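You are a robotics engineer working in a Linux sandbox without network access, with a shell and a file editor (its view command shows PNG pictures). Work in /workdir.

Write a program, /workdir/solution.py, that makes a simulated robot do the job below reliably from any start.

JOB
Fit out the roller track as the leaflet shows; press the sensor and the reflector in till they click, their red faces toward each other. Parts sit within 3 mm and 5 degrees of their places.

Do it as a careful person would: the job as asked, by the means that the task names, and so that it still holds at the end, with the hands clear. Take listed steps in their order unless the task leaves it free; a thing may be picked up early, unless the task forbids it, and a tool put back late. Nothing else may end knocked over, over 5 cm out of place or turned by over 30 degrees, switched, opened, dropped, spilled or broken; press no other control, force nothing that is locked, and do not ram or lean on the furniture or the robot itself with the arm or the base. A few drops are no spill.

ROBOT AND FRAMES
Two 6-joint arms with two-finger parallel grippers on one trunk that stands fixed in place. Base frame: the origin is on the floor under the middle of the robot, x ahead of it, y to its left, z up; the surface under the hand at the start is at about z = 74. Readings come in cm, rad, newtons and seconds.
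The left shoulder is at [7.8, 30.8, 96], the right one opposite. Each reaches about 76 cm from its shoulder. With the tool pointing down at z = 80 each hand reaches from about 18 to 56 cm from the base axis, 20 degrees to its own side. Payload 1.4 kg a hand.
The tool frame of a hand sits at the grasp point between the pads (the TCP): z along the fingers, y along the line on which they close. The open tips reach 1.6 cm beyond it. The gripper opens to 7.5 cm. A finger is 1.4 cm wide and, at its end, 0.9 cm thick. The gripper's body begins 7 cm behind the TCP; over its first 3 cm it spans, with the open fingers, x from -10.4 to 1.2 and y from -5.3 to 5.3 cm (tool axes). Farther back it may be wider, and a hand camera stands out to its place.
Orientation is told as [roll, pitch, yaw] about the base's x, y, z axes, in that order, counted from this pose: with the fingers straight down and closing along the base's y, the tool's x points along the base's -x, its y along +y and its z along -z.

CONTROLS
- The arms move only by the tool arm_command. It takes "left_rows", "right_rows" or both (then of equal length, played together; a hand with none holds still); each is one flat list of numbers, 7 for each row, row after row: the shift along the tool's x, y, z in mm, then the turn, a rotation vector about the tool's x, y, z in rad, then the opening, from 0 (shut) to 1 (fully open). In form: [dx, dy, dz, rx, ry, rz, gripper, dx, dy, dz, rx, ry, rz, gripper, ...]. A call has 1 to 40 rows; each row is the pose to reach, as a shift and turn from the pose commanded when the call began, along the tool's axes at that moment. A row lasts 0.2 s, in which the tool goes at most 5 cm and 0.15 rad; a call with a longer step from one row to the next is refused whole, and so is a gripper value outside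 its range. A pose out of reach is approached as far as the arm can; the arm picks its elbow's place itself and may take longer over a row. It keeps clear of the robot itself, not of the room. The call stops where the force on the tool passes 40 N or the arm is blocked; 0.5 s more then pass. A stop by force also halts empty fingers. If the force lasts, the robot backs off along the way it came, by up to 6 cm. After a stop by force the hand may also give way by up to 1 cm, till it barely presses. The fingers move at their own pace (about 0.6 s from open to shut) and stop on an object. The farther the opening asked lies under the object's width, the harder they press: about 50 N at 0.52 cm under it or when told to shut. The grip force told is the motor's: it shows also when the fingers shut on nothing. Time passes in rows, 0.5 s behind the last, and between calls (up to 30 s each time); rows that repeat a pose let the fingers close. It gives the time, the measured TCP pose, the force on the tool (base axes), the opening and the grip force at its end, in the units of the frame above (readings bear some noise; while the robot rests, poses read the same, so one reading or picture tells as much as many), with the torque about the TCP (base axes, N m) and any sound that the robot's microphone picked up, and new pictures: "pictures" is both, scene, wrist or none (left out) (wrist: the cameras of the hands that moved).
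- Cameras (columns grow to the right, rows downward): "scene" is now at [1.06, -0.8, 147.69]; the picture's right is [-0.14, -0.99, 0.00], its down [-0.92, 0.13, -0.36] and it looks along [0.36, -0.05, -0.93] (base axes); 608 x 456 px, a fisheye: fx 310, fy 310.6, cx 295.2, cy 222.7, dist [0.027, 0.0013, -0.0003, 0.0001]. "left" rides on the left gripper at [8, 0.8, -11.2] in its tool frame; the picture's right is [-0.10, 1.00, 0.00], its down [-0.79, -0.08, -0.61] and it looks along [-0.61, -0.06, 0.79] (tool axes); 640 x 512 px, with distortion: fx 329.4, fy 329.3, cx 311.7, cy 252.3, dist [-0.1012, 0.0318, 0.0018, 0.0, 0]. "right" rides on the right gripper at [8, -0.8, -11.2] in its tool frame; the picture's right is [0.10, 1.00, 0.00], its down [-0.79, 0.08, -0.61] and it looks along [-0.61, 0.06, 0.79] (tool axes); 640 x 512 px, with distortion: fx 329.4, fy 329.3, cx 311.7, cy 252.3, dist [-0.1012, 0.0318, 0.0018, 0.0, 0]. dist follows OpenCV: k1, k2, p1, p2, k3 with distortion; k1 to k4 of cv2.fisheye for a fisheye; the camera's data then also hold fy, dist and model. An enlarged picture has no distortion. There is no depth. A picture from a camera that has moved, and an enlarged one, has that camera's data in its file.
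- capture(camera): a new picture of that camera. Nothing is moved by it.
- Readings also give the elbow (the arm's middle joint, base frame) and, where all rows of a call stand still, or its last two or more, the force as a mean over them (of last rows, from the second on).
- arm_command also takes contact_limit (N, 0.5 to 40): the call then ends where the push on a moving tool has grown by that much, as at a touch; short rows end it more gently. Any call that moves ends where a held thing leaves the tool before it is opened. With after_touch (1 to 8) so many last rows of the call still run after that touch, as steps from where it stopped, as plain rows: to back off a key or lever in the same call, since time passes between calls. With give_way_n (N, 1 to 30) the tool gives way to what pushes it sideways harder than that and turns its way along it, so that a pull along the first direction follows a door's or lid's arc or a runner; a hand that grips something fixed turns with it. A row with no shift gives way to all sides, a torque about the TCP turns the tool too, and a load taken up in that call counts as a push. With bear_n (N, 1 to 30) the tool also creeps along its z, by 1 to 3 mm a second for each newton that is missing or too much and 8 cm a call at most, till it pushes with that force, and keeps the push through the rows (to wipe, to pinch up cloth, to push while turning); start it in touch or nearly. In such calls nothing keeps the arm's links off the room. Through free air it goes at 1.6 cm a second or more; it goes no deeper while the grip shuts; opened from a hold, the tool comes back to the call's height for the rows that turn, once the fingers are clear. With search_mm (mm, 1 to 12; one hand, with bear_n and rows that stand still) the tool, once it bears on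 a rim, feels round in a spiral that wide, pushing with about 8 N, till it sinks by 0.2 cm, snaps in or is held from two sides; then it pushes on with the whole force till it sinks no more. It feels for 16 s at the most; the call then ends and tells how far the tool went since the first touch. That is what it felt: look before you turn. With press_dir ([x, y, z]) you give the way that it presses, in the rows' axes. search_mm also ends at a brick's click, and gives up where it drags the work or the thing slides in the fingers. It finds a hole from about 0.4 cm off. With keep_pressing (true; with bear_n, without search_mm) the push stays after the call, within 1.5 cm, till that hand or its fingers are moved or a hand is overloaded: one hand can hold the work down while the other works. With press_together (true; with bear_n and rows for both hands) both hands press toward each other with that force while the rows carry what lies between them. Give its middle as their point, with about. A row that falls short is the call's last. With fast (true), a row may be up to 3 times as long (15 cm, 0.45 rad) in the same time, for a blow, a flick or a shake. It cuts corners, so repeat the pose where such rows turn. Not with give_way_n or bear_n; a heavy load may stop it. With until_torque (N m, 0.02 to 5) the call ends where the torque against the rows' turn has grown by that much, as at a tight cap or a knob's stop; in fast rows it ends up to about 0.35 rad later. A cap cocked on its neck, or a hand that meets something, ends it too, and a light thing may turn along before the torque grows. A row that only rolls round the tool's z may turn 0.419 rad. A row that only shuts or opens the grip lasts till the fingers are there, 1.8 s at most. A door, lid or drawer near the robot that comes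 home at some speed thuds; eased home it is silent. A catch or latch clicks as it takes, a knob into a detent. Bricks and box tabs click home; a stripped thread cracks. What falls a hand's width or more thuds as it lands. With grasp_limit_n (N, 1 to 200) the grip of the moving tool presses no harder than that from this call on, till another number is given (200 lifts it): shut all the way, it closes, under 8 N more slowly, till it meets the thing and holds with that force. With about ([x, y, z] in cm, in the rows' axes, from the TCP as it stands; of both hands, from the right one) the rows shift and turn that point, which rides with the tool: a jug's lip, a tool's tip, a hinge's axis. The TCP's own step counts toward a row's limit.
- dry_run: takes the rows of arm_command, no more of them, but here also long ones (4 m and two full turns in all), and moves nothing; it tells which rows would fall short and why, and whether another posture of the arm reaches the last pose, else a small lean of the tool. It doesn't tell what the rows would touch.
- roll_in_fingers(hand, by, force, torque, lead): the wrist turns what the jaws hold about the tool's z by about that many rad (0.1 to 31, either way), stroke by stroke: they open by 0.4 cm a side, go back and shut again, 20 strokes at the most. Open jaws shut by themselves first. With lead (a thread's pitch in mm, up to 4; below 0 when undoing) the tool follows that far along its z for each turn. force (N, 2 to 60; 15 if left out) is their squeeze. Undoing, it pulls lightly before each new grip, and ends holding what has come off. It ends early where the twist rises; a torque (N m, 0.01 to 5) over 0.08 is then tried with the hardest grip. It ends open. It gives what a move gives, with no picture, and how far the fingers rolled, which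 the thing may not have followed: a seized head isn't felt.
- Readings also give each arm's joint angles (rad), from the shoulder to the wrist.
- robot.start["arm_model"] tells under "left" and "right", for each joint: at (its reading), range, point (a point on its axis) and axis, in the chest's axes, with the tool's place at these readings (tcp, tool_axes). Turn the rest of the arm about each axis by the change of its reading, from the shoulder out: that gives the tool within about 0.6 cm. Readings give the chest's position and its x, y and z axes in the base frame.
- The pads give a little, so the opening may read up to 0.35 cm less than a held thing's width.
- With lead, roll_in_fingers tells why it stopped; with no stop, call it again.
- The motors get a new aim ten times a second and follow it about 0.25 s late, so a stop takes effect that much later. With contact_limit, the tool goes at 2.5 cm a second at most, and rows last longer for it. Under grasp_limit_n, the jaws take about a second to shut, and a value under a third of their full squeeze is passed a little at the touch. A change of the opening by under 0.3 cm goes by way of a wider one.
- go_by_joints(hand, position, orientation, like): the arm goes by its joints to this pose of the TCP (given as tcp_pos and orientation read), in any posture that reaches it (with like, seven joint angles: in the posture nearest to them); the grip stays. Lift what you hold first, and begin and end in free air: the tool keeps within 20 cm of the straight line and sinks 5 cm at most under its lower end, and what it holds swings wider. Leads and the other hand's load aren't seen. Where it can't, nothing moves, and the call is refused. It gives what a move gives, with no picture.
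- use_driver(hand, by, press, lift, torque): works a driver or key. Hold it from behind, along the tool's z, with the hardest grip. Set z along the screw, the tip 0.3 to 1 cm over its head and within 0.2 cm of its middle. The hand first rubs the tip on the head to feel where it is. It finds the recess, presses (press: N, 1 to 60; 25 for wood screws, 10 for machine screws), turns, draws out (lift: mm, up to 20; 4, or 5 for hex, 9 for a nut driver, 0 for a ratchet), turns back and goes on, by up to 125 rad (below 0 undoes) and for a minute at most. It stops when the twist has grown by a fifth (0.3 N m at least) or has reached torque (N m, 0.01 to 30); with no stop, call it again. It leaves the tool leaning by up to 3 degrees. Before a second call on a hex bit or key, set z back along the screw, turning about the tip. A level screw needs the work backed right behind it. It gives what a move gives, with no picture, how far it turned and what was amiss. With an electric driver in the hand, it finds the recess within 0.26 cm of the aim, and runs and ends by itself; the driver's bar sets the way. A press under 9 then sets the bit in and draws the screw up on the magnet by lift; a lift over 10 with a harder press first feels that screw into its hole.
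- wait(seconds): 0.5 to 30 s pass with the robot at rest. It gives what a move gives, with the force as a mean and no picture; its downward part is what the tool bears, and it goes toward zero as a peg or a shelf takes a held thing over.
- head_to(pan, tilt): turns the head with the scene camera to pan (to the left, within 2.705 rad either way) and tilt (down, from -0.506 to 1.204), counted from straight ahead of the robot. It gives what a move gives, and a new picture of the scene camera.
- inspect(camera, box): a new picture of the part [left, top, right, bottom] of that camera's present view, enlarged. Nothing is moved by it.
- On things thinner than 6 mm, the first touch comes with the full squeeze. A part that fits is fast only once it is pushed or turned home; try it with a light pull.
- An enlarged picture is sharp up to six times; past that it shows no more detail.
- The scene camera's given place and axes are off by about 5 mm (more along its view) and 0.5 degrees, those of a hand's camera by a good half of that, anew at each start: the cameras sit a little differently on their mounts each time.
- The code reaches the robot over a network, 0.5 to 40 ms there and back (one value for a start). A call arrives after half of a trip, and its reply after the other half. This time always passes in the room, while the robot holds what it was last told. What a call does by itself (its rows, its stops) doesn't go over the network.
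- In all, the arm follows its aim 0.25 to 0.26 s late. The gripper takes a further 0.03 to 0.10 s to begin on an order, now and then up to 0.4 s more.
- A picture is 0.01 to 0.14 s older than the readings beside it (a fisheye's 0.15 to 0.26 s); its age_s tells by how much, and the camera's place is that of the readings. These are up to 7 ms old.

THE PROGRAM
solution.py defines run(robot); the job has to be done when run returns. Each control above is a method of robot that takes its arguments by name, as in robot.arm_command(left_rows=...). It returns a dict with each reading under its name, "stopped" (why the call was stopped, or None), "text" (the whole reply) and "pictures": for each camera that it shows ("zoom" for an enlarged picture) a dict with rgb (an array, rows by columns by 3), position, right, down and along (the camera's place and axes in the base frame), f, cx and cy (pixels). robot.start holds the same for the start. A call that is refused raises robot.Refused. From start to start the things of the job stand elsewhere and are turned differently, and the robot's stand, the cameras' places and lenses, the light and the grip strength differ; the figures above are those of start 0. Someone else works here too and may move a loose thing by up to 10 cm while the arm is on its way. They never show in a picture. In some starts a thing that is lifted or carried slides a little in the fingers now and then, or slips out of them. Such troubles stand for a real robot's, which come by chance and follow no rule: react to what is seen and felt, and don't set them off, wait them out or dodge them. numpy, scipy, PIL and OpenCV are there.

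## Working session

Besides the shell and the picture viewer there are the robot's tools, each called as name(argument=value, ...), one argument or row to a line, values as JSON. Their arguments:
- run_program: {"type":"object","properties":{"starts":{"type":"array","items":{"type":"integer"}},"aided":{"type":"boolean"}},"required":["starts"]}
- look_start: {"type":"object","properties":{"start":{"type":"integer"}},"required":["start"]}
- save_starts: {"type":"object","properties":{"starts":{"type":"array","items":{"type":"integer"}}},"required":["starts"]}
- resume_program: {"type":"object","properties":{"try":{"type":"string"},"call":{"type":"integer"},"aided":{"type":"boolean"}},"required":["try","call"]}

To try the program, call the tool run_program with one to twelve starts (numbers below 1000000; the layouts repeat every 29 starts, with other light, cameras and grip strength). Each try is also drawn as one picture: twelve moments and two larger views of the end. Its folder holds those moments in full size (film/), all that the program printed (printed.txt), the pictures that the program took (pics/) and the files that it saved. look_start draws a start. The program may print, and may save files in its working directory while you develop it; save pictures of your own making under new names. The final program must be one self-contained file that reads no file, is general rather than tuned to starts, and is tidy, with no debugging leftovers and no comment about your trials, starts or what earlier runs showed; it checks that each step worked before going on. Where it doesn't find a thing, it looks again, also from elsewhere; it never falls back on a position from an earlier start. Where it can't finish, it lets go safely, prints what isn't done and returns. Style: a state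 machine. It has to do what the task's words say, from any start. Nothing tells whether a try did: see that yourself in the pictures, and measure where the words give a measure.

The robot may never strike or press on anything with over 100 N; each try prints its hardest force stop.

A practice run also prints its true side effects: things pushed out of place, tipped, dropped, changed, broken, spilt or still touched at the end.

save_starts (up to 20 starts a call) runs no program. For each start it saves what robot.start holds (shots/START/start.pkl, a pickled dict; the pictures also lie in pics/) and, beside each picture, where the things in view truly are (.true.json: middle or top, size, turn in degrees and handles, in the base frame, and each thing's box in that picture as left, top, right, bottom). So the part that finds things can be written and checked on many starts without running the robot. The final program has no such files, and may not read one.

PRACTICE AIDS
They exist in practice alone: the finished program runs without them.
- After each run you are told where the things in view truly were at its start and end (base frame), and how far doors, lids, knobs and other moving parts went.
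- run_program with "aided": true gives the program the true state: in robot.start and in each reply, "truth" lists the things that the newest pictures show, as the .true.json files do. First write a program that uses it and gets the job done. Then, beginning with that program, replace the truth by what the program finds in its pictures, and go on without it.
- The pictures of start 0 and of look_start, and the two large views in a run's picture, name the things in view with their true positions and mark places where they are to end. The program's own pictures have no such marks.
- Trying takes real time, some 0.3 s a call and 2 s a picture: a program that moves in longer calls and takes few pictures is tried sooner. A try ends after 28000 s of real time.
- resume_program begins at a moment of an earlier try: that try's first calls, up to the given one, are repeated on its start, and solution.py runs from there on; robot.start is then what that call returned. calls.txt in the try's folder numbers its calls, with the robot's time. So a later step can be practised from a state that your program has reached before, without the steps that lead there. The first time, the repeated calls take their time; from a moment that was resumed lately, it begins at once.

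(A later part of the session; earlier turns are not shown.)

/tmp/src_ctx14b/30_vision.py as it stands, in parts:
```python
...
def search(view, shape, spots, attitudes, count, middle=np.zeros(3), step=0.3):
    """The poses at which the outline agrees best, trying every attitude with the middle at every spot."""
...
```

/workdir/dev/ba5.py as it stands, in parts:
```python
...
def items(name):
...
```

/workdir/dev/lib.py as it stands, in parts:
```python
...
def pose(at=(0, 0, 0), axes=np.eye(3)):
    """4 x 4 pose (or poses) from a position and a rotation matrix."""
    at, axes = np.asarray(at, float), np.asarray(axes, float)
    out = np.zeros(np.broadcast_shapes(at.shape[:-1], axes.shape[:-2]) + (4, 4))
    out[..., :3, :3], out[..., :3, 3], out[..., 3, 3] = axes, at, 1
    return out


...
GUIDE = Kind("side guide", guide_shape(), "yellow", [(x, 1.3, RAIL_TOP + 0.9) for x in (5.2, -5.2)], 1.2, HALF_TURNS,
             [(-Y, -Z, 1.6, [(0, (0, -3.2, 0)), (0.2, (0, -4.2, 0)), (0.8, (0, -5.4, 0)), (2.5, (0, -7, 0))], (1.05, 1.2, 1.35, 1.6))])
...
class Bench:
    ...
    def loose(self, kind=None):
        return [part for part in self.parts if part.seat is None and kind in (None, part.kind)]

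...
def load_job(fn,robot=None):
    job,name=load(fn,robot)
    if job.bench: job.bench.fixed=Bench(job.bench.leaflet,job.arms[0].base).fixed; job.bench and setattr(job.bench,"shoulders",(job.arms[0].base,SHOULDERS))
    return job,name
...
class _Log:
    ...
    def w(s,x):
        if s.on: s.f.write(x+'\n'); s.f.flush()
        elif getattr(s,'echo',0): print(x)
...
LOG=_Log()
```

```bash
cd /workdir && cat src/70_job.py
```

```text
# ----------------------------------------------------------------------------------- the job

HEAD_POSES = [(0.0, 1.0), (0.15, 0.9), (-0.15, 1.1)]
LOOKOUTS = [(8.5, 9), (8.5, -8), (10, -43), (-2.5, 8), (-2.5, -8), (-7, -28), (18, -28), (-7, 30), (18, 32), (5, 46), (-11, 0)]
PROBES = [0.0, 0.0, 0.15, -0.15, 0.0, 0.3, -0.3]
ALONG_PADS = np.array([1, 0, 1, 0, 1, 0])


class GiveUp(Exception):
    """The job cannot be finished."""


class Job:
    """The state machine. Every state is a method that returns the next state."""

    def __init__(self, robot):
        self.robot, self.head = robot, Head(robot)
        self.arms = [Arm(robot, side) for side in ("left", "right")]
        self.bench = self.planner = self.move = None
        self.hints, self.ghosts, self.fallen, self.verified = [], [], set(), set()
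        self.setbacks, self.attempts = collections.Counter(), collections.Counter()

    def setback(self, what, most):
        """Count a thing that went wrong, and give up if it keeps happening."""
        self.setbacks[what] += 1
        if self.setbacks[what] > most:
            raise GiveUp(what)
        print(f"Setback: {what}.")
        LOG.text("SETBACK", what)  # DEV

    def allow(self, what, most):
        """Tells whether a precaution may be taken once more."""
        self.setbacks[what] += 1
        LOG.text("PRECAUTION", what)  # DEV
        return self.setbacks[what] <= most

    # ---- moving

    def carried(self, arm):
        return [] if arm.held is None else [self.move.part]

    def route(self, arm, joints, opening=None):
        """Move an arm through free air to a posture, and its fingers once they are clear. Tells whether it got there."""
        carried, opening = self.carried(arm), opening or arm.opening
        load = place(arm.held, carried[0].kind.cloud[::3]) if carried else np.zeros((0, 3))
        legs = plan_route(arm, joints, opening, self.bench.relief(*carried), load)
        for leg in legs:
            if len(leg) > 1 and not arm.play(arm.path(leg, 0.7 if carried else 1.0)):
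                return False
            arm.opening = opening
        return bool(legs)

    def park(self, arm):
        """Fold an arm away. Tells whether it is out of the way."""
        return np.abs(arm.joints - arm.PARKED).max() < 0.2 or self.route(arm, arm.PARKED) or self.route(arm, arm.PARKED)

    def travel(self, arm, tool, opening=None):
        """Bring a hand to a pose, with the other arm out of the way. Tells whether it got there."""
        if not all(self.park(other) for other in self.arms if other is not arm):
            raise GiveUp("an arm cannot get out of the other's way")
        arm.trim = np.eye(4)
        joints, room = arm.solve(tool)
        return room > 0 and self.route(arm, joints, opening)

    def turn_back(self):
        """The held part is to go back to where it lay, to be gripped in another way."""
        move = self.move
        self.planner.failed += [move.over_source(0)] * 3
        move.target, move.seat, move.entry, move.release_gap = move.source, None, 0.0, move.gap

    def tool_at_target(self):
        """The tool's pose that brings the held part to its target. A roller need not be spun for it.

        Later attempts probe what the camera judges worst: a guide's heading, and how other parts sit along the pads.
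        """
        move, arm, frame = self.move, self.move.arm, self.move.target
        probe = PROBES[self.attempts[move.part] % len(PROBES)]
        if move.part.kind is GUIDE:
            return frame @ pose(GUIDE_HOLES[0], turn(Z * probe / 12)) @ pose(-GUIDE_HOLES[0]) @ inverse(arm.held)
        if move.part.kind.rolls:
            here = arm.tool @ arm.held
            frame = pose(frame[:3, 3], Rotation.align_vectors([frame[:3, 0]], [here[:3, 0]])[0].as_matrix() @ here[:3, :3])
        return pose(probe * np.cross(Z, arm.tool[:3, 1])) @ frame @ inverse(arm.held)

    # ---- seeing

    def look(self, arm, touching=False):
        """A view from the hand. The arm finds its own place from the fixtures in it, or else from the seated parts."""
        carried, doubt = self.carried(arm), levered(1.5 * arm.doubt(), -arm.tool[:3, 3])
        for landmarks in (FIXTURES, self.bench.landmarks()):
            view = arm.look()
            if not arm.sightings:
                arm.find_mount(view)
            load = [(arm.tool @ arm.held, part.kind.shape.solids) for part in carried]
            view.block([arm.hand(), self.bench.shoulders] + load + self.bench.things(*carried))
            found = fit_widely(view, landmarks, np.eye(4), doubt, *((4000, 5) if len(arm.sightings) < 4 else (600, 2)))
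            LOG.fit("locate", view, landmarks, found)  # DEV
            view.anchored = found.edges > 0.42 and found.share > 0.04
            if view.anchored or found.share < 0.01:
                break
        if view.anchored:
            tool = inverse(found.pose) @ arm.tool
            if not touching:
                arm.learn(tool, levered(found.covariance, tool[:3, 3]))
            arm.anchor(tool)
            view.camera = arm.tool @ arm.mount
        return view

    def look_at(self, point, *details):
        """The arm that has gone to look at a point and its view, or twice None."""
        arm, tool = self.planner.viewpoint(point, *details)
        return (arm, self.look(arm)) if arm and self.travel(arm, tool, FULL_OPENING) else (None, None)

    def measure(self, arm, view, part, seat=None, tries=2400):
        """Fit a part where it is believed to lie, or in a seat.

        The pale rails must not pass for the reflector, and no part can lie askew into the bench.
        """
        view.block([arm.hand()] + self.bench.blockers(part))
        if part.kind is REFLECTOR and seat is None and view.anchored:
            self.bench.explain(view)
        beliefs = [(seat, spread(0.08, 0.5))] if seat is not None else []
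        beliefs += self.bench.beliefs(part, view.eye)
        extra = 0 if view.anchored else levered(arm.doubt(), part.pose[:3, 3] - arm.tool[:3, 3])
        beliefs = [(frame, doubt + extra) for frame, doubt in beliefs]
        found = fit_part(view, part.kind, beliefs, tries)
        if view.anchored and beliefs[1:] and place(found.pose, part.kind.shape.corners)[:, 2].min() < -0.4:
            found = fit_part(view, part.kind, beliefs[:-1], tries)
        LOG.fit("part " + part.kind.name, view, part.kind.shape, found)  # DEV
        return found

    def second_look(self, part, seat=None):
        """A view of a part from another side and its fit in it, if an arm gets there. Seen edge-on, the stop tells little."""
        arm, view = self.look_at(part.middle, part, part.pose[:3, 1] * (part.kind is STOP))
        return arm and (view, self.measure(arm, view, part, seat))

    def measure_held(self, touching=False):
        """See how the part sits in the hand, and the hand over the track. Tells whether both showed."""
        move, arm, kind = self.move, self.move.arm, self.move.part.kind
        view = self.look(arm, touching).block([arm.hand()] + self.bench.blockers(move.part))
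        firm, slid = spread([0.25, 0.06, 0.2], [0.8, 1.5, 0.8], arm.tool[:3, :3]), spread([0.7, 0.1, 0.5], [2, 11, 2], arm.tool[:3, :3])
        beliefs = [(arm.tool @ held, levered(doubt, arm.tool[:3, :3] @ held[:3, 3])) for held, doubt in ((move.gripped, firm), (arm.held, slid))]
        found = fit_part(view, kind, beliefs, 3600, held=True)
        LOG.fit("held " + kind.name, view, kind.shape, found)  # DEV
        if found.merit > SURE:
            arm.held = inverse(arm.tool) @ found.pose
            if kind.offset(found.pose, kind.settled(beliefs[0][0])) > 0.5:
                move.gripped = arm.held
        return found.merit > SURE and (view.anchored or move.seat is None)

    def take_in(self, view):
        """Add the missing parts that a view shows. What only may be one is noted for a closer look."""
        for thorough in (False, True):
            self.bench.explain(view)
            kinds = [kind for kind in KINDS if self.bench.missing(kind) and not (thorough and kind in self.fallen)]
            found = [part for kind in kinds for part in self.bench.find(view, kind, thorough or kind in self.fallen)]
            for part in found:
                part.merit *= 0.7 ** sum(ghost.kind is part.kind and part.kind.offset(part.pose, ghost.pose) < 0.8 for ghost in self.ghosts)
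            for part in distinct(found, 0.16):
                if self.bench.missing(part.kind) and not any(part.overlaps(other) for other in self.bench.parts):
                    doubles = (any(part.covers(other, view.eye) for other in self.bench.loose())
                               or any(part.covers(other, part.middle + 30 * Z) for other in self.bench.parts if other.kind is part.kind))
                    doubts = (thorough or part.toppled or part.kind in self.fallen) + 2 * doubles
                    if part.merit > SURE * 1.25**doubts:
                        self.bench.parts.append(part)
                    else:
                        self.hints.append(part.middle)
        LOG.parts("survey", view, self.bench.parts)  # DEV

    def lose(self, part, what, most):
        """Forget a part that is not where it should be, and go to find it."""
        self.bench.parts.remove(part)
        self.hints = [part.middle]
        self.fallen.add(part.kind)
        self.setback(f"the {part.kind.name} {what}", most)
        return self.survey

    def disbelieve(self, part):
        """Nothing is where the part was seen, so what showed there counts for less from now on."""
        self.ghosts.append(part)
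        return self.lose(part, "is not where it was seen", 6)

    # ---- states: getting to know the bench

    def find_track(self):
        for arm in self.arms:
            arm.play(arm.path([arm.aim, arm.PARKED]))
        for pan, tilt in HEAD_POSES:
            self.head.base = np.eye(4)
            track = self.head.find_track(self.head.point(pan, tilt))
            leaflet = None if track is None else self.head.find_leaflet()
            if leaflet is not None:
                self.bench = Bench(leaflet, inverse(track))
                self.planner = Planner(self.bench, self.arms)
                for arm in self.arms:
                    arm.base = inverse(track)
                return self.survey
        raise GiveUp("the track and its leaflet were not found")

    def survey(self):
        """Find the loose parts with the head's camera."""
        for arm in self.arms:
            self.park(arm)
        self.hints += [part.middle for part in self.bench.loose()]
        self.bench.parts[:] = [part for part in self.bench.parts if part.seat is not None]
        self.head.point(*HEAD_POSES[0])
        self.take_in(self.head.overview(self.bench.things()).block(self.bench.blockers()))
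        return self.calibrate

    def calibrate(self):
        for arm in self.arms:
            toward = np.clip(arm.shoulder[1], -20, 20) / 20
            for x, y, z, yaw, pitch in ((-2, 12, 18, 0, 8), (-1, -6, 15, 45, 20), (0, 22, 15, -50, 0), (-3, 4, 14, -70, 12), (-4, 0, 20, 0, 15)):
                if len(arm.sightings) < 4:
                    at = np.array([x, y * toward, z])
                    heading = np.arctan2(*(at - arm.shoulder)[1::-1])
                    axes = turn(Z * heading) @ turn(-Y * pitch * DEG) @ turn(Z * yaw * toward * DEG) @ TOOL_DOWN
                    if self.travel(arm, pose(at, axes)):
                        view = self.look(arm)
                        arm.tint = view.measure_tint(arm.tint) if view.anchored and not yaw else arm.tint
            if len(arm.sightings) < 2:
                raise GiveUp(f"the {arm.side} hand's camera does not find the track")
        return self.look_around

    def look_around(self):
        """Look with the hands' cameras for the parts that the head did not see."""
        lookouts, seen = [np.array([x, y, 1.5]) for x, y in LOOKOUTS], []
        while any(map(self.bench.missing, KINDS)) and lookouts and len(seen) < 18:
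            point = self.hints.pop(0) if self.hints else lookouts.pop(0)
            if not any(np.linalg.norm(point - other) < 2.5 for other in seen + [part.middle for part in self.bench.loose()]):
                seen.append(point)
                arm, view = self.look_at(point)
                if arm:
                    self.take_in(view.block([arm.hand()] + self.bench.blockers()))
        self.hints = []
        return self.choose

    def tell_face(self):
        """Find out which side of the reflector is the red one."""
        part = self.bench.loose(REFLECTOR)[0]
        if not self.allow("look at the reflector", 8):
            raise GiveUp("the reflector's red face does not show")
        if self.setbacks["look at the reflector"] == 4 and (move := self.planner.aside(part)):
            self.move = move
            return self.approach
        arm, view = self.look_at(part.middle + 0.4 * part.pose[:3, 2], part, part.pose[:3, 0])
        if arm:
            found = self.measure(arm, view, part)
            if found.merit < SURE / 2:
                return self.lose(part, "is not where it was seen", 4)
            part.pose = part.kind.settled(found.pose)
            part.tell_face(view)
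        return self.choose

    # ---- states: moving one part

    def choose(self):
        kind = next((kind for kind in KINDS if self.bench.open_places(kind)), None)
        kind = next((kind for kind in KINDS if self.bench.open_places(kind) and kind not in LOG.skip), None)  # DEV
        if kind in (GUIDE, STOP, None) and kind not in self.verified:
            self.verified.add(kind)
            return self.verify
        if kind is None:
            return self.finish
        if not self.bench.loose(kind):
            self.setback(f"a {kind.name} is missing", 1)
            return self.survey
        self.move = self.planner.next_move(kind)
        if self.move is None:
            self.setback(f"no {kind.name} can be gripped", 2)
            return self.survey
        if self.move.seat is not None and not self.move.part.face_known:
            return self.tell_face
        if not self.allow("moves", 45):
            raise GiveUp("too many moves were needed")
        LOG.move(self.move)  # DEV
        return self.approach

    def approach(self):
        """Hover over the part and see whether it and its neighbours lie as they did."""
        move, arm, part = self.move, self.move.arm, self.move.part
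        if not any(self.travel(arm, move.over_source(height), move.width + 2 * move.gap) for height in (7, 5, 3.5)):
            self.planner.failed.append(move.over_source(0))
            self.setback(f"the hand does not get to the {part.kind.name}", 5)
            return self.choose
        view = self.look(arm)
        if not self.aim_at_part(view):
            return self.seek
        for other in self.bench.loose():
            if other is not part and np.linalg.norm(other.middle - part.middle) < 12 + other.kind.radius:
                found = self.measure(arm, view, other, tries=600)
                if found.merit > 1.3 * SURE and found.share > 0.7 and view.anchored:
                    other.pose = other.kind.settled(found.pose)
                elif found.merit < 0.1 and found.share > 0.8 and self.allow("survey for a neighbour", 3):
                    return self.survey
        tools = (part.pose @ move.turn @ move.grip)[None]
        cost, room = grip_costs(arm, tools, np.array([move.width]), self.bench.relief(part))
        if (np.isinf(cost[0]) or room[0] < min(move.gap, 0.5)) and self.allow(("new grip", part), 1):
            return self.choose
        if move.target is not None:
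            move.gap = room[0] or move.gap
        return self.grasp

    def aim_at_part(self, view):
        """Set the move's source by a view from close by. Tells whether the part is there."""
        move, part = self.move, self.move.part
        found = self.measure(move.arm, view, part)
        if found.merit < SURE * 0.7 ** self.setbacks["seek", part]:
            return False
        move.source = part.kind.settled(found.pose) @ move.turn
        if view.anchored or part.kind.offset(found.pose, part.pose) > 1:
            part.pose = part.kind.settled(found.pose)
            self.bench.rest(part, view.eye)
        return True

    def seek(self):
        """The part does not show from over it. See from another side whether it is there."""
        part = self.move.part
        _, found = self.allow(("seek", part), 2) and self.second_look(part) or (None, None)
        if found and found.merit > SURE:
            part.pose = part.kind.settled(found.pose)
            self.planner.failed.append(self.move.over_source(0))
            return self.choose
        return self.disbelieve(part)

    def grasp(self):
        move, arm, part = self.move, self.move.arm, self.move.part
        arm.opening = move.width + 2 * move.gap
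        arm.glide(move.over_source(3.0), 0.8)
        before = move.source
        if not self.aim_at_part(self.look(arm)):
            return self.seek
        if part.kind.offset(move.source, part.kind.settled(before)) > 0.8 and self.allow("look again", 6):
            return self.choose
        tool, empty = move.over_source(0), False
        arm.lower(move.over_source(1.2), 0.6, move.way)
        arm.lower(tool, 0.3, move.way)
        LOG.note("at grip", gap(tool, arm.tool))  # DEV
        if gap(tool, arm.tool)[2] > -0.3:
            if move.target is None:
                return self.haul
            arm.set_opening(0)
            if abs(arm.reading("width") + 0.12 - move.width) < 0.35:
                planned = inverse(move.grip)
                arm.held = move.gripped = nudged(planned, gap(inverse(arm.tool) @ move.source, planned) * ALONG_PADS)
                part.seat = None
                return self.carry
            empty = arm.reading("width") < 0.2 and move.width > 1
            arm.set_opening(move.width + 2 * move.gap)
        arm.shift(np.r_[4.5 * move.way, 0, 0, 0])
        self.planner.failed.append(tool)
        if empty or part.kind.clicks:
            return self.disbelieve(part)
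        self.setback(f"the grip on the {part.kind.name} missed", 6)
        return self.choose

    def haul(self):
        """Slide a part along the bench and see anew how it lies. A roller is pinched for it, gently lest it shoot away."""
        move, arm = self.move, self.move.arm
        self.planner.failed.append(move.over_source(0))
        arm.set_opening(0, 16, grasp_limit_n=7)
        if move.haul.any() and (arm.reading("width") > 0.25 or not move.part.kind.rolls):
            arm.lower(pose(move.haul) @ move.over_source(0.3), 0.9, -unit(move.haul))
        LOG.note("hauled", gap(move.over_source(0), arm.tool))  # DEV
        arm.set_opening(move.width + 1.0, grasp_limit_n=200)
        arm.rise(4.5)
        return self.survey

    def carry(self):
        move, arm = self.move, self.move.arm
        arm.glide(raised(arm.tool, 2.5), 0.4)
        while not any(self.travel(arm, raised(move.target @ inverse(arm.held), max(move.entry, 0.5) + height)) for height in (2.0, 1.2, 0.5)):
            self.setback(f"there is no way to carry the {move.part.kind.name}", 3)
            self.turn_back()
        return self.align

    def align(self):
        """Bring the part to just above where it goes in."""
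        move, arm = self.move, self.move.arm
        for height, stride in ((0.9, 0.45), (0.1, 0.2)):
            if not self.measure_held():
                self.setback(f"the {move.part.kind.name} is hard to see in the hand", 8)
            over = raised(self.tool_at_target(), move.entry + height)
            LOG.note("align", gap(over, arm.tool))  # DEV
            if gap(over, arm.tool)[2] > -2 * stride:
                arm.glide(raised(over, 2.5 * stride), 0.3)
            arm.lower(over, stride)
        LOG.note("at entry", gap(over, arm.tool))  # DEV
        return self.insert if move.entry else self.set_down

    def set_down(self):
        self.move.arm.lower(raised(self.tool_at_target(), -0.25), 0.2)
        return self.release

    def insert(self):
        """Lower the part. If it lands on the rim, rub it round there lightly.

        A guide's far hole is out of sight, so the guide is swivelled about its near pin.
        """
        move, arm, kind = self.move, self.move.arm, self.move.part.kind
        tool, arm.heard = self.tool_at_target(), ""
        for radius in (None, 0.35, 0.55):
            if radius and gap(tool, arm.tool)[2] < -0.3 and "snap" not in arm.heard:
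                arm.rise(-arm.lag()[2] - 0.3, 0.3)
                arm.wiggle(radius)
            arm.lower(tool, 0.3)
            LOG.note("inserted", gap(tool, arm.tool))  # DEV
        if "snap" in arm.heard:
            return self.release
        arm.lower(raised(tool, -0.25), 0.3)
        if kind is GUIDE:
            arm.swivel(place(move.target, GUIDE_HOLES)[0], 4 * DEG)
        seen = self.measure_held(touching=True)
        LOG.note("seen", gap(move.target, arm.tool @ arm.held))  # DEV
        if kind.offset(arm.tool @ arm.held, move.target) < 0.6 * move.entry or (not seen and gap(tool, arm.tool)[2] > -0.3):
            return self.press if kind.clicks and move.seat is not None else self.release
        return self.back_out

    def press(self):
        """Push harder step by step, till the part clicks. If it does not, try it with a light pull."""
        arm = self.move.arm
        for stage in range(7):
            if "snap" in arm.heard:
                return self.release
            if stage == 4:
                arm.wiggle(0.15, turns=2)
            arm.rise(-0.6, 0.15)
        pressed = arm.tool
        arm.rise(-arm.lag()[2] + 2.2, 0.3)
        LOG.note("pulled", gap(arm.tool, pressed))  # DEV
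        fast = "snap" in arm.heard or gap(arm.tool, pressed)[2] < 0.6
        return self.release if fast else self.back_out

    def back_out(self):
        move, arm = self.move, self.move.arm
        height = move.entry + 1.8 + gap(move.target, arm.tool @ arm.held)[2]
        arm.shift(np.r_[-arm.lag()[:2] * 0.7, height - arm.lag()[2], 0, 0, 0], 0.4)
        self.attempts[move.part] += 1
        self.setback(f"the {move.part.kind.name} did not go in", 24)
        if self.attempts[move.part] % len(PROBES):
            return self.align
        self.turn_back()
        return self.carry

    def release(self):
        move, arm, part = self.move, self.move.arm, self.move.part
        arm.shift(-0.8 * arm.lag(), 0.3)
        part.pose, arm.held = part.kind.settled(move.target), None
        arm.set_opening(move.width + 2 * move.release_gap)
        arm.glide(raised(arm.tool, 5.5), 0.45)
        return self.check

    def check(self):
        """See whether the part has stayed where it was put."""
        move, arm, part = self.move, self.move.arm, self.move.part
        view = self.look(arm)
        expected = part.pose if move.entry else None
        found = self.measure(arm, view, part, expected)
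        fast = part.kind.clicks and move.seat is not None and "snap" in arm.heard
        doubtful = part.kind in (STOP, REFLECTOR) and not part.kind.sits(found, part.pose, view)
        if not fast and (found.merit < SURE or doubtful):
            view, found = self.second_look(part, expected) or (view, found)
        if found.merit < SURE and not fast:
            return self.lose(part, "is not where it was put", 4)
        LOG.note("placed", gap(part.pose, part.kind.settled(found.pose)))  # DEV
        if move.seat is not None and (fast or part.kind.sits(found, move.seat, view)):
            part.pose, part.seat, self.attempts[part] = move.seat, move.seat, 0
            return self.choose
        if view.anchored:
            part.pose = part.kind.settled(found.pose)
        self.attempts[part] = 0 if move.seat is None else self.attempts[part] + 1
        if move.seat is not None:
            self.setback(f"the {part.kind.name} does not sit right", 6)
        return self.choose

    def recover(self):
        self.move.part.pose = pose(np.r_[self.move.arm.tool[:2, 3], 3.0])
        return self.lose(self.move.part, "slipped out of the fingers", 8)

    # ---- states: ending

    def verify(self):
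        """With the hands clear, see that what has been fitted still sits in its place."""
        for arm in self.arms:
            self.park(arm)
        self.head.point(*HEAD_POSES[0])
        overview = self.head.overview(self.bench.things())
        for part in [part for part in self.bench.parts if part.seat is not None and not part.kind.clicks]:
            found = fit(overview.block(self.bench.blockers(part)), part.kind.shape, part.pose, spread(0.15, 1.5), (4, 3, 2, 2))
            LOG.fit("verify " + part.kind.name, overview, part.kind.shape, found)  # DEV
            if found.merit < 1.3 * SURE or not part.kind.sits(found, part.seat, overview):
                view, found = self.second_look(part, part.seat) or (overview, found)
                if not part.kind.sits(found, part.seat, view):
                    self.verified.clear()
                    if found.merit < SURE:
                        return self.lose(part, "has left its place", 3)
                    part.pose, part.seat = part.kind.settled(found.pose), None
                    self.setback(f"the {part.kind.name} has left its place", 3)
        return self.choose

    def give_up(self):
        """Put a held part back where it was taken from."""
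        for arm in self.arms:
            if arm.held is not None:
                tool, arm.trim = self.move.source @ inverse(arm.held), np.eye(4)
                if not self.travel(arm, raised(tool, 2.0)):
                    tool = raised(arm.tool, -arm.tool[2, 3])
                arm.lower(tool, 0.6)
                arm.held = None
                arm.set_opening(self.move.width + 2 * self.move.gap)
                arm.rise(5.0)
        return self.finish

    def finish(self):
        if self.bench:
            for arm in self.arms:
                self.park(arm)
        counts = [(len(self.bench.open_places(kind) if self.bench else kind.places), kind.name) for kind in KINDS]
        undone = ", ".join(f"{count} x {name}" for count, name in counts if count)
        print(f"Not fitted: {undone}." if undone else "The roller track is fitted out.")

    def work(self, state):
        while state:
            LOG.state(self, state)  # DEV
            try:
                state = state()
            except Dropped:
                state = self.finish if state == self.give_up else self.recover
            except Exception as reason:
                print(f"Giving up: {reason}.")
                LOG.text("GIVE UP", __import__("traceback").format_exc())  # DEV
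                state = None if state == self.finish else self.finish if state == self.give_up else self.give_up


def run(robot):
    job = Job(robot)
    job.work(job.find_track)
```

```bash
cd /workdir && sed -n 660,720p runs/053_start369/log.txt | cut -c1-260; ls runs/053_start369/dbg | tail -20; cat dev/shove_t.py; grep -n "def guide_shape" -A22 src/20_shapes.py
```

```text
== choose call 422 t 844 real 1344
  MOVE side guide right from [2.7 -32.9 1.0] to [-5.2 1.3 6.4] cost 1.7 tilt 0/0 spin 0 pad [0.0 -3.2] depth 1.20 gap 0.80/1.30
== approach call 422 t 844 real 1344
  c423 r n16  at[-0.59 -32.46 9.03] lag[0.06 -0.29 0.11] w3.18 F[10 0 -0] 
  f153 locate e0.69 p1.00 s0.27 at[-0.01 -0.24 -0.08][-0.2 0.0 -0.2] sd[0.019 0.008 0.034]
  f154 part side guide e0.82 p0.97 s0.90 at[2.62 -32.90 0.90][-0.1 -0.1 87.0] sd[0.034 0.010 0.049]
  f155 part end stop e0.67 p0.99 s0.32 at[10.26 -38.65 3.66][-1.0 -1.5 -0.9] sd[0.238 0.211 0.338]
  f156 part sensor e0.69 p0.85 s1.00 at[-1.87 -45.04 1.02][-0.1 0.4 107.3] sd[0.025 0.041 0.054]
== grasp call 424 t 848 real 1350
  c425 r n5  at[-0.43 -32.93 5.49] lag[-0.09 -0.10 -0.28] w3.18 F[-7 1 2] 
  f157 locate e0.66 p1.00 s0.23 at[-0.08 0.08 -0.16][-0.1 0.2 0.0] sd[0.022 0.007 0.032]
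  f158 part side guide e0.77 p0.97 s0.82 at[2.62 -32.91 0.90][-0.1 -0.1 87.0] sd[0.033 0.010 0.045]
  c427 r n6  at[-0.39 -32.96 5.07] lag[-0.20 0.02 -0.36] w3.18 F[1 -0 2] 
  c428 r n6  at[-0.68 -32.82 4.32] lag[-0.02 0.01 -0.20] w3.18 F[-2 0 1] 
  c429 r n6  at[-0.52 -32.82 3.83] lag[-0.12 0.06 -0.32] w3.18 F[-6 0 2] 
  c430 r n5  at[-0.56 -32.80 3.25] lag[-0.11 0.09 -0.28] w3.18 F[-1 -1 2] 
  c431 r n6  at[-0.57 -32.80 2.96] lag[-0.12 0.12 -0.29] w3.18 F[0 -1 1] 
  c432 r n6  at[-0.52 -32.74 2.68] lag[-0.17 0.10 -0.31] w3.18 F[-1 -0 0] 
  c433 r n6  at[-0.64 -32.78 2.37] lag[-0.09 0.14 -0.29] w3.18 F[3 0 -1] 
  c434 r n5  at[-0.56 -32.68 2.18] lag[-0.13 0.06 -0.38] w3.18 F[-1 1 0] 
  # at grip [-0.02 -0.06 -0.09][-0.1 -0.1 0.0]
  c435 r n4  at[-0.51 -32.66 2.09] lag[-0.18 0.04 -0.30] w1.49 F[2 -0 1] 
== carry call 435 t 867 real 1364
  c436 r n7  at[-1.02 -32.55 3.82] lag[0.33 -0.07 0.48] w1.49 F[-2 -1 -4] 
  c437 r n5  at[-1.09 -32.64 9.70] lag[0.25 -0.06 0.53] w1.49 F[-1 -0 -3] 
  c438 r n21  at[0.17 -16.89 13.69] lag[-5.37 15.05 3.11] w0.00 F[2 1 -0] stopped in row 13 (right hand): the held thing left the tool; the commanded pose is now the measured one
== recover call 438 t 874 real 1369
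  # SETBACK the side guide slipped out of the fingers
== survey call 438 t 874 real 1369
  c439 r n22  at[-39.58 -54.50 25.49] lag[0.25 0.04 -0.02] w0.00 F[1 -5 2] 
  f159 survey sid [2.5 -24.5 0.8] m0.73; end [10.0 -38.5 5.0] m0.67; ref [26.7 -35.7 2.9] m0.59; sen [-1.9 -45.0 2.6] m0.60
== calibrate call 448 t 880 real 1463
== look_around call 448 t 880 real 1463
== choose call 448 t 880 real 1463
  # SETBACK no side guide can be gripped
== survey call 448 t 880 real 1463
  f160 survey sid [2.5 -24.5 0.8] m0.73; end [10.0 -38.5 5.0] m0.67; ref [26.7 -35.7 2.9] m0.59; sen [-1.9 -45.0 2.6] m0.60
== calibrate call 457 t 910 real 1546
== look_around call 457 t 910 real 1546
== choose call 457 t 910 real 1546
  # SETBACK no side guide can be gripped
== survey call 457 t 910 real 1546
  f161 survey sid [2.6 -24.5 0.8] m0.73; end [10.0 -38.5 5.0] m0.67; ref [26.7 -35.7 2.9] m0.59; sen [-1.9 -45.0 2.6] m0.60
== calibrate call 466 t 939 real 1604
== look_around call 466 t 939 real 1604
== choose call 466 t 939 real 1604
  # GIVE UP Traceback (most recent call last):
  File "/workdir/dev/lib.py", line 2215, in work
    state = state()
  File "/workdir/dev/lib.py", line 1959, in choose
    self.setback(f"no {kind.name} can be gripped", 2)
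    ~~~~~~~~~~~~^^^^^^^^^^^^^^^^^^^^^^^^^^^^^^^^^^^^^
  File "/workdir/dev/lib.py", line 1716, in setback
    raise GiveUp(what)
lib.GiveUp: no side guide can be gripped

== give_up call 466 t 939 real 1604
== finish call 466 t 939 real 1604
s0421_check.pkl
s0422_approach.pkl
s0422_choose.pkl
s0424_grasp.pkl
s0435_carry.pkl
s0438_recover.pkl
s0438_survey.pkl
s0448_calibrate.pkl
s0448_choose.pkl
s0448_look_around.pkl
s0448_survey.pkl
s0457_calibrate.pkl
s0457_choose.pkl
s0457_look_around.pkl
s0457_survey.pkl
s0466_calibrate.pkl
s0466_choose.pkl
s0466_finish.pkl
s0466_give_up.pkl
s0466_look_around.pkl
from tk import *
import lib
lib.LOG.w=print
job,name=load_job('/workdir/runs/048_start204/dbg/s0399_choose.pkl')
a,b=job.bench.loose(GUIDE)
print(a.pose[:3,3],b.pose[:3,3])
for p,q in ((a,b),(b,a)):
    t=time.time(); m=job.planner.shove(p,q); print(time.time()-t)
    if m: print(m.arm.side,m.cost,m.haul.round(1),m.over_source(0).round(2))
t=time.time(); m=job.planner.next_move(GUIDE); print(time.time()-t); lib.LOG.move(m)
m.part.pose=pose(m.haul*(1-1/np.linalg.norm(m.haul)))@m.part.pose
m=job.planner.next_move(GUIDE); lib.LOG.move(m)
190:def guide_shape():
191-    body = Solid(box(0.805, 13.25, 0.9), box(0.36, 13.95, 0.9), paint="yellow")
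192-    holes = [Solid(*[ring(hole + z * Z, 0.29) for z in (-0.925, 0.925)], paint="dark") for hole in GUIDE_HOLES]
193-    return Shape([body] + holes, emphasis=X)
194-
195-
196-def stop_shape():
197-    return Shape([Solid(box(5.1, 0.39, (-3.0, 2.47)), box(4.56, 0.39, (3.05, 3.05)), paint="orange")], emphasis=3 * Y)
198-
199-
200-def sensor_shape():
201-    return Shape([Solid(box(0.985, 0.96, (0, 3.29)), paint="blue"),
202-                  Solid(box((0.41, 1.05), 0.7, (1.0, 3.41)), paint="glass"),
203-                  Solid(box(0.48, 0.48, (-1.0, 0)), paint="dark"),
204-                  rod([(-1.8, 0.38), (-0.9, 0.38)], None, z=1.13)], step=0.2)
205-
206-
207-def reflector_shape():
208-    return Shape([Solid(box(0.5, 1.485, (0, 3.85)), paint="white"),
209-                  Solid(box((-0.57, -0.4), 1.185, (1.13, 3.55)), paint="glass", smooth=True),
210-                  Solid(box(0.22, 0.87, (-0.95, 0)), paint="dark")], step=0.2)
211-
212-
```

```bash
cd /workdir && python dev/show.py 053_start369 161 -c 2>&1 | tail -3; cat > dev/side_t.py <<'E'
from tk import *
import lib
lib.LOG.w=print
job,name=load_job('/workdir/runs/053_start369/dbg/s0466_choose.pkl')
for p in job.bench.loose(): print(p.kind.name,p.pose.round(2))
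print([r.round(2) for r in GUIDE.rests])
print(len(GUIDE.grips))
E
cd dev && python side_t.py
```

```text
side guide [[ -0.01  -0.83   0.55   2.55]
 [  0.01  -0.55  -0.83 -24.5 ]
 [  1.     0.     0.01   0.82]
 [  0.     0.     0.     1.  ]]
end stop [[  1.     0.     0.    10.02]
 [ -0.     1.     0.01 -38.54]
 [ -0.    -0.01   1.     3.63]
 [  0.     0.     0.     1.  ]]
reflector [[ -0.93   0.36  -0.    26.72]
 [ -0.36  -0.93  -0.   -35.7 ]
 [ -0.     0.     1.     0.95]
 [  0.     0.     0.     1.  ]]
sensor [[ -0.33  -0.95  -0.    -1.87]
 [  0.95  -0.33   0.   -45.  ]
 [ -0.     0.     1.     1.  ]
 [  0.     0.     0.     1.  ]]
[array([[1., 0., 0.],
       [0., 1., 0.],
       [0., 0., 1.]]), array([[ 0.,  0.,  1.],
       [ 0.,  1.,  0.],
       [-1.,  0.,  0.]])]
268
```

View /workdir/pics/show.png

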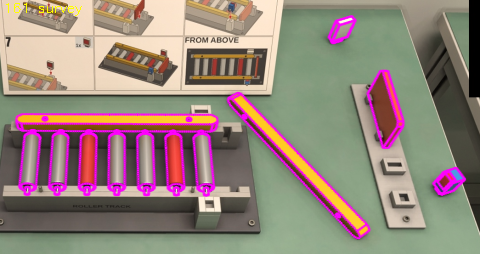

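```bash
cd /workdir && grep -h "slipped out" runs/0[2-5]*/printed.txt | sort | uniq -c; ls -d runs/0[2-5]*_start* | wc -l; for f in $(grep -l "slipped out" runs/0[2-5]*/log.txt); do echo "$f: $(grep -B4 'slipped out' $f | grep 'held thing' | cut -c1-60 | tr '\n' '|') $(grep 'slipped out' $f | cut -c16-32 | tr '\n' '|')"; done; cat src/40_arm.py
```

```text
      6 Setback: the side guide slipped out of the fingers.
     20 Setback: the steel roller slipped out of the fingers.
168
runs/024_start12/log.txt:   c409 r n6  at[6.44 -31.79 12.69] lag[0.11 -0.04 0.76] w0.0|  side guide slipp|
runs/024_start8/log.txt:   side guide slipp|
runs/024_start9/log.txt:   c161 l n19  at[7.78 17.23 9.96] lag[-8.12 -27.93 3.40] w0.|  steel roller sli|
runs/030_start32/log.txt:   steel roller sli|
runs/030_start33/log.txt:   steel roller sli|
runs/030_start60/log.txt:   steel roller sli| steel roller sli| side guide slipp|
runs/033_start63/log.txt:   c312 l n21  at[14.03 29.45 7.90] lag[-14.21 -16.15 5.37] w|  steel roller sli|
runs/033_start72/log.txt:   c163 l n22  at[9.28 25.61 10.15] lag[-9.65 -36.31 3.29] w0|  steel roller sli| steel roller sli|
runs/036_start89/log.txt:   c202 l n15  at[5.30 32.23 8.23] lag[-5.55 -18.93 3.64] w0.|  steel roller sli| side guide slipp|
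runs/038_start28/log.txt:   steel roller sli|
runs/041_start44/log.txt:   steel roller sli|
runs/046_start44/log.txt:   steel roller sli|
runs/048_start218/log.txt:   c200 l n3  at[-4.58 35.78 5.57] lag[-0.09 -0.13 1.02] w0.0|  steel roller sli|
runs/049_start214/log.txt:   steel roller sli|
runs/049_start220/log.txt:   c240 l n22  at[14.37 29.31 9.82] lag[-14.90 -28.01 3.59] w|  steel roller sli|
runs/052_start225/log.txt:   steel roller sli|
runs/052_start226/log.txt:   side guide slipp|
runs/052_start229/log.txt:   steel roller sli|
runs/052_start305/log.txt:   c161 r n34  at[-17.82 -12.41 7.82] lag[18.32 1.71 3.87] w0|  steel roller sli|
runs/053_start359/log.txt:   c47 r n18  at[0.33 4.24 9.88] lag[-0.10 -0.73 1.43] w0.00 |  steel roller sli|
runs/053_start369/log.txt:   c438 r n21  at[0.17 -16.89 13.69] lag[-5.37 15.05 3.11] w0|  side guide slipp|
# -------------------------------------------------------------------------------------- arms

FULL_OPENING = 7.5
JOINTS = [0, 1, 3, 4, 5, 6]


class Dropped(Exception):
    """The part has left the fingers."""


def subdivided(postures, count):
    return np.vstack([np.linspace(a, b, count, endpoint=False) for a, b in zip(postures, postures[1:])] + [postures[-1]])


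def resampled(postures, efforts, shares):
    """The postures at these shares of the way, given the effort of each step from one to the next."""
    marks = np.r_[0, np.cumsum(efforts + 1e-9)]
    return np.stack([np.interp(shares * marks[-1], marks, column) for column in postures.T], -1)


class Chain:
    """Forward and inverse kinematics of one arm in the base frame, for many postures at once."""

    def __init__(self, start, side):
        model = start["arm_model"][side]
        chest = pose(start["chest position"], Rotation.from_matrix(np.transpose(start["chest axes"])).as_matrix())
        self.zero, self.limits = np.array(model["at"])[JOINTS], np.array(model["range"])[JOINTS].T
        self.points = place(chest, np.array(model["point"])[JOINTS])
        self.axes = unit(np.array(model["axis"])[JOINTS] @ chest[:3, :3].T)
        self.tool = chest @ pose(model["tcp"], Rotation.from_matrix(np.transpose(model["tool_axes"])).as_matrix())

    def links(self, joints):
        """How each link lies, compared with the posture in which the model is given."""
        spins = turn(((joints - self.zero)[..., None] * self.axes).reshape(-1, 3)).reshape(joints.shape + (3, 3))
        steps = pose(self.points - (spins @ self.points[..., None])[..., 0], spins)
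        return list(itertools.accumulate(np.moveaxis(steps, -3, 0), np.matmul))

    def forward(self, joints):
        return self.links(joints)[-1] @ self.tool

    def jacobian(self, joints):
        links = np.array(self.links(joints))
        axes = (links[:, :3, :3] @ self.axes[..., None])[..., 0]
        levers = (links[-1] @ self.tool)[:3, 3] - place(links, self.points[:, None])[:, 0]
        return np.c_[np.cross(axes, levers), axes].T

    def backward(self, goals):
        """Joint angles for the goals, and for each whether it is reached."""
        joints, _ = self.estimate(goals)
        return self.estimate(goals @ inverse(self.forward(joints)) @ goals)

    def estimate(self, goals):
        """The closed solution: the arm lies in an upright plane, whose points are complex numbers here."""
        hub, normal, pitch_axis, roll_axis = self.points[0], self.axes[1], self.axes[4], self.axes[5]
        outward = np.cross(normal, Z)
        wrist = self.points[5] + roll_axis * (roll_axis @ (self.points[4] - self.points[5]))
        motion = goals @ inverse(self.tool)
        reach = place(motion, wrist[None])[..., 0, :] - hub
        swing = angle_about(Z, wrist - hub, reach)
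        back = turn(-np.multiply.outer(swing, Z))
        hand, plane = back @ motion[..., :3, :3], outward + 1j * Z
        tilt = angle_about(normal, np.cross(normal, roll_axis), np.cross(normal, hand @ roll_axis))
        shoulder, elbow, joint = (self.points[1:4] - hub) @ plane
        line = (back @ reach[..., None])[..., 0] @ plane - np.exp(-1j * tilt) * ((wrist - hub) @ plane - joint) - shoulder
        upper, fore = elbow - shoulder, joint - elbow
        cosine = (np.abs(line) ** 2 - abs(upper) ** 2 - abs(fore) ** 2) / (2 * abs(upper * fore))
        bend = np.arccos(np.clip(cosine, -1, 1)) - np.angle(upper / fore)
        lift = np.angle((upper + fore * np.exp(-1j * bend)) / line)
        hand = turn(-np.multiply.outer(tilt, normal)) @ hand
        lean = angle_about(pitch_axis, roll_axis, hand @ roll_axis)
        roll = angle_about(roll_axis, pitch_axis, turn(-np.multiply.outer(lean, pitch_axis)) @ hand @ pitch_axis)
        joints = self.zero + np.stack([swing * np.sign(self.axes[0, 2]), lift, bend, tilt - lift - bend, lean, roll], -1)
        return (joints + np.pi) % (2 * np.pi) - np.pi, np.abs(cosine) < 1


class Arm:
    """One arm with its gripper and camera, working in the world frame.

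    The joints' readings are off by some degrees. These offsets, and the base's place, are
    learnt from pictures of the track. `aim` is the posture commanded, `held` the pose of the
    gripped part in the tool frame.
    """

    ERROR_SPREAD = np.r_[np.array([1.0, 1.2, 1.5, 3.5, 2.0, 2.5]) * DEG, 0.7, 0.7, 0.3, np.full(3, 0.3 * DEG)]
    PLAY = spread(0.12, 0.3)
    PARKED = np.array([-1.6, 0.05, 1.7, 1.35, np.pi / 2, 0.0])

    def __init__(self, robot, side):
        self.robot, self.side, self.chain = robot, side, Chain(robot.start, side)
        self.take_readings(robot.start)
        self.aim, self.opening, self.heard = self.joints, FULL_OPENING, ""
        self.held = None
        self.mount = inverse(self.chain.forward(self.joints)) @ camera_pose(robot.start["pictures"][side])
        self.mount_spread = levered(spread(0.3, 0.25), -self.mount[:3, 3])
        self.base, self.trim, self.tint, self.sightings = np.eye(4), np.eye(4), (1, 1, 1), []
        self.errors, self.error_spread = np.zeros(12), np.diag(self.ERROR_SPREAD**2)

    def reading(self, name):
        return self.reply[f"{self.side}_{name}"]

    def take_readings(self, reply):
        """The joints' readings are rounded coarsely, so the angles are taken from the tool's pose."""
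        self.reply = reply
        tool = pose(self.reading("tcp_pos"), Rotation.from_euler("xyz", self.reading("orientation")).as_matrix() @ TOOL_DOWN)
        self.joints = self.chain.backward(tool)[0]

    @property
    def tool(self):
        return self.tool_at(self.joints)

    @property
    def shoulder(self):
        return place(self.base, self.chain.points)[0]

    def tool_at(self, joints):
        return self.trim @ nudged(self.base, self.errors[6:]) @ self.chain.forward(joints + self.errors[:6])

    def sensitivity(self, joints):
        """How the tool's pose changes with the twelve errors."""
        tool, jacobian = self.chain.forward(joints + self.errors[:6]), self.chain.jacobian(joints + self.errors[:6])
        carried = np.eye(6)
        carried[:3, 3:] = np.cross(np.eye(3), self.base[:3, :3] @ tool[:3, 3]).T
        return np.c_[np.kron(np.eye(2), self.base[:3, :3]) @ jacobian, carried]

    def doubt(self):
        """Covariance of the tool's present pose."""
        change = self.sensitivity(self.joints)
        return change @ self.error_spread @ change.T + self.PLAY

    def learn(self, tool, covariance):
        """Take in where the tool was seen to be at the present readings."""
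        self.trim = np.eye(4)
        self.sightings.append((self.joints, tool, np.linalg.inv(covariance + self.PLAY)))
        for _ in range(3):
            firmness, pull = np.diag(self.ERROR_SPREAD**-2), -self.errors / self.ERROR_SPREAD**2
            for joints, seen, weight in self.sightings:
                change, miss = self.sensitivity(joints), gap(seen, self.tool_at(joints))
                weight = weight / (1 + miss @ weight @ miss / 30)**0.5
                firmness, pull = firmness + change.T @ weight @ change, pull + change.T @ weight @ miss
            self.error_spread = np.linalg.inv(firmness)
            self.errors = self.errors + self.error_spread @ pull

    def anchor(self, tool):
        """Make the present readings stand for this pose."""
        self.trim = tool @ inverse(self.tool) @ self.trim

    def solve(self, tools):
        """Readings that put the tool at these poses, and how far (rad) they keep from any limit."""
        joints, reached = self.chain.backward(inverse(self.trim @ nudged(self.base, self.errors[6:])) @ tools)
        joints = joints - self.errors[:6]
        below, above = joints - self.chain.limits[0], self.chain.limits[1] - joints
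        below[..., 2], above[..., 2] = 0.7 * (below[..., 2] - 0.36), 0.4 * (above[..., 2] - 0.08)
        return joints, np.where(reached, np.minimum(below, above).min(-1), -1.0)

    def play(self, path, **options):
        """Run through a list of postures, one a row. Tells whether the arm got through.

        A nearly straight elbow is moved more slowly, or the hand would stray from its readings.
        """
        path = np.vstack([self.aim, path])
        efforts = np.maximum(1, np.abs(np.diff(4.0 / np.maximum(path[:, 2], 0.3) ** 2)))
        path = resampled(path, efforts, span(0, efforts.sum(), 1)[1:] / efforts.sum())
        for first in range(0, len(path), 40):
            piece = path[first:first + 40]
            steps = inverse(self.chain.forward(self.aim)) @ self.chain.forward(piece)
            rows = np.c_[10 * steps[:, :3, 3], turn_vector(steps[:, :3, :3]), np.full(len(piece), self.opening / FULL_OPENING)]
            self.take_readings(self.robot.arm_command(**{f"{self.side}_rows": rows.ravel().tolist()}, **options))
            LOG.call(self, piece, {})  # DEV
            self.heard += " ".join(re.findall("heard:.*", self.reply["text"]))
            halted = bool(self.reply["stopped"]) or "out of reach" in self.reply["text"]
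            self.aim = self.joints if halted else piece[-1]
            if self.held is not None and self.reading("width") < 0.25:
                self.held = None
                raise Dropped
            if halted:
                return False
        return True

    def path(self, postures, pace=1.0):
        """Rows through the postures, by the joints, easing in and out."""
        fine = subdivided(postures, 24)
        tools = self.chain.forward(fine)
        steps = gap(tools[1:], tools[:-1])
        efforts = np.max([np.linalg.norm(steps[:, :3], axis=1) / 4.2, np.linalg.norm(steps[:, 3:], axis=1) / 0.125,
                          np.abs(np.diff(fine, axis=0)).max(1) / 0.15], axis=0)
        rows = np.arange(int(efforts.sum() / pace) + 3)
        speeds = np.minimum(3, np.minimum(rows, rows[::-1]) + 1)
        return resampled(fine, efforts, np.cumsum(speeds) / speeds.sum())

    def aims(self, steps):
        """Postures that lie by these small steps (world axes) from the one commanded."""
        return self.solve(nudged(self.tool_at(self.aim), steps))[0]

    def shift(self, step, pace=0.6):
        """Move the command along a straight line, by at most `pace` a row."""
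        count = int(max(np.linalg.norm(step[:3]), 12 * np.linalg.norm(step[3:])) / pace) + 1
        return self.play(self.aims(np.outer(np.arange(1, count + 1) / count, step)))

    def glide(self, tool, pace=0.6):
        return self.shift(gap(tool, self.tool), pace)

    def rise(self, height, pace=0.4):
        return self.shift(np.r_[height * Z, 0, 0, 0], pace)

    def lag(self):
        """The step from where the tool is to where it is told to be."""
        return gap(self.tool_at(self.aim), self.tool)

    def lower(self, tool, stride=0.25, way=Z):
        """Go down to a pose by short steps, each of which also mends the sideways error.

        The joints stick and slip, so this is more exact than corrections at rest.
        Tells whether the tool got there or is held up.
        """
        for _ in range(30):
            miss = gap(tool, self.tool)
            ahead = -miss[:3] @ way
            if ahead < 0.12:
                return True
            step = 0.6 * miss
            step[:3] += way * (0.6 * ahead - min(ahead, stride))
            if self.lag()[:3] @ way < -0.75 or not self.shift(step, stride / 5):
                break
        return False

    def wiggle(self, radius, turns=5):
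        """Circle round in a widening spiral and back to the middle."""
        share = np.arange(1, 7 * turns + 5) / (7 * turns)
        angles, radii = 2 * np.pi * turns * share, radius * np.interp(share, [0, 1, share[-1]], [0.2, 1, 0])
        return self.play(self.aims(np.c_[radii * np.cos(angles), radii * np.sin(angles), np.zeros((len(share), 4))]))

    def swivel(self, point, angle):
        """Turn to and fro about an upright axis through a point, by up to this angle."""
        share = np.arange(1, 41) / 40
        turns = np.outer(angle * np.sin(6 * np.pi * share) * np.interp(share, [0, 0.4, 0.6, 1], [0.3, 1, 1, 0.1]), Z)
        return self.play(self.aims(np.c_[np.cross(turns, self.tool[:3, 3] - point), turns]))

    def set_opening(self, width, rows=4, **options):
        self.opening = float(np.clip(width, 0, FULL_OPENING))
        self.play([self.aim] * rows, **options)

    def look(self):
        picture = self.robot.capture(camera=self.side)["pictures"][self.side]
        return View(picture, self.tool @ self.mount, self.tint)

    def hand(self):
        """The gripper, as something that blocks the sight."""
        return self.tool, finger_solids(self.reading("width")) + [PALM]

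    def find_mount(self, view):
        """Refine the camera's place on the gripper from the outline of the open fingers."""
        fingers = Shape(finger_solids(self.reading("width"), 3), step=0.15)
        view.camera = self.mount
        view.nearness = view.void.copy()
        view.nearness[int(view.centre[1] + 0.2 * view.f):] = 9
        found = fit_widely(view, fingers, np.eye(4), self.mount_spread)
        if found.edges > 0.3:
            self.mount = inverse(found.pose) @ self.mount
            self.mount_spread = found.covariance + spread(0.03, 0.05)
        LOG.fit("mount", view, fingers, found)  # DEV
        view.camera = self.tool @ self.mount
```

```bash
cd /workdir && python - <<'E'
import re,glob,collections
c=collections.Counter()
for f in glob.glob('runs/0[3-5]*/log.txt'):
    kind=None;L=open(f).read().split('\n')
    for i,l in enumerate(L):
        if 'MOVE' in l: kind=l.split()[1]
        if l.startswith('== carry') and kind=='side':
            m=re.search(r' w(\d\.\d+)',L[i-1])
            if m: c[m.group(1)]+=1
print(sorted(c.items()))
E
cat dev/show.py | head -40; cat dev/go.py; grep -n "def load_job" -A22 dev/tk.py
```

```text
[('1.44', 1), ('1.45', 1), ('1.46', 17), ('1.47', 26), ('1.48', 49), ('1.49', 55), ('1.50', 44), ('1.51', 21), ('1.52', 12), ('1.54', 1)]
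# show.py RUN n n n ... [-c] crop to the fitted shape; [-r] raw without dots -> pics/show.png
from tk import *
def rec(run,n): return pickle.load(open(sorted(glob.glob(f'/workdir/runs/{run}*'))[0]+'/dbg/f%03d.pkl'%int(n),'rb'))
def view(d):
    v=View(dict(rgb=cv2.imdecode(d['jpg'],1),f=d['f'],cx=d['centre'][0],cy=d['centre'][1]),d['camera'],d['tint']); v.nearness=cv2.imdecode(d['near'],-1).astype(np.float32)/1000; v.void=9.*(v.nearness>8).astype(np.float32); return v
if __name__=='__main__':
    a=[x for x in sys.argv[1:] if x[0]!='-']; ims=[]; S=next((int(x[2:]) for x in sys.argv if x.startswith('-s')),480)
    for n in a[1:]:
        run=a[0]
        if ':' in n: run,n=n.split(':')
        d=rec(run,n); im=cv2.imdecode(d['jpg'],1); uv=d['uv']; lo=np.zeros(2,int)
        if '-c' in sys.argv and len(uv):
            lo=np.maximum(uv.min(0)-35,0).astype(int); hi=(uv.max(0)+35).astype(int); im=im[lo[1]:hi[1],lo[0]:hi[0]]
        k=S/max(im.shape[:2]); im=cv2.resize(im,None,fx=k,fy=k,interpolation=cv2.INTER_AREA if k<1 else cv2.INTER_CUBIC)
        if '-r' not in sys.argv:
            for u,w in (uv-lo+.5)*k-.5: cv2.circle(im,(int(u*16),int(w*16)),9,(255,0,255),-1,cv2.LINE_AA,4)
        cv2.putText(im,'%s %s'%(n,d['name']),(3,12),0,.45,(255,255,0)); ims.append(im)
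    save('show.png',tile(ims,min(len(ims),max(1,1500//S))))
import lib,traceback,json,os,glob
def run(robot):
    cfg=json.load(open('/workdir/dev/cfg.json')); L=lib.LOG; L.skip=[lib.KINDS[i] for i in cfg.get('skip',[])]
    robot=L.begin(robot); lib.cv2.setNumThreads(1); L.w("env "+str({k:v for k,v in os.environ.items() if "THREAD" in k}))
    if cfg.get('shove'):
        import types
        orig=lib.Planner.next_move
        def nm(self,kind):
            if kind is lib.GUIDE and not getattr(self,'shoved',0):
                self.shoved=1
                m=lib.cheapest([self.shove(p,types.SimpleNamespace(middle=p.middle)) for p in self.bench.loose(kind)])
                L.w('forced shove '+str(m and (m.cost,m.haul)))
                if m: return m
            if cfg['shove']==2: raise lib.GiveUp('test over')
            return orig(self,kind)
        lib.Planner.next_move=nm
    try:
        if cfg.get('resume'):
            fn=glob.glob('/workdir/runs/%s*/dbg/s%04d_%s*.pkl'%tuple(cfg['resume']))[0]; job,name=lib.load_job(fn,robot); L.calls=cfg['resume'][1]
            job.work(getattr(job,name))
        else: lib.run(robot)
    except Exception: L.w(traceback.format_exc()); print(traceback.format_exc()[-600:])
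```

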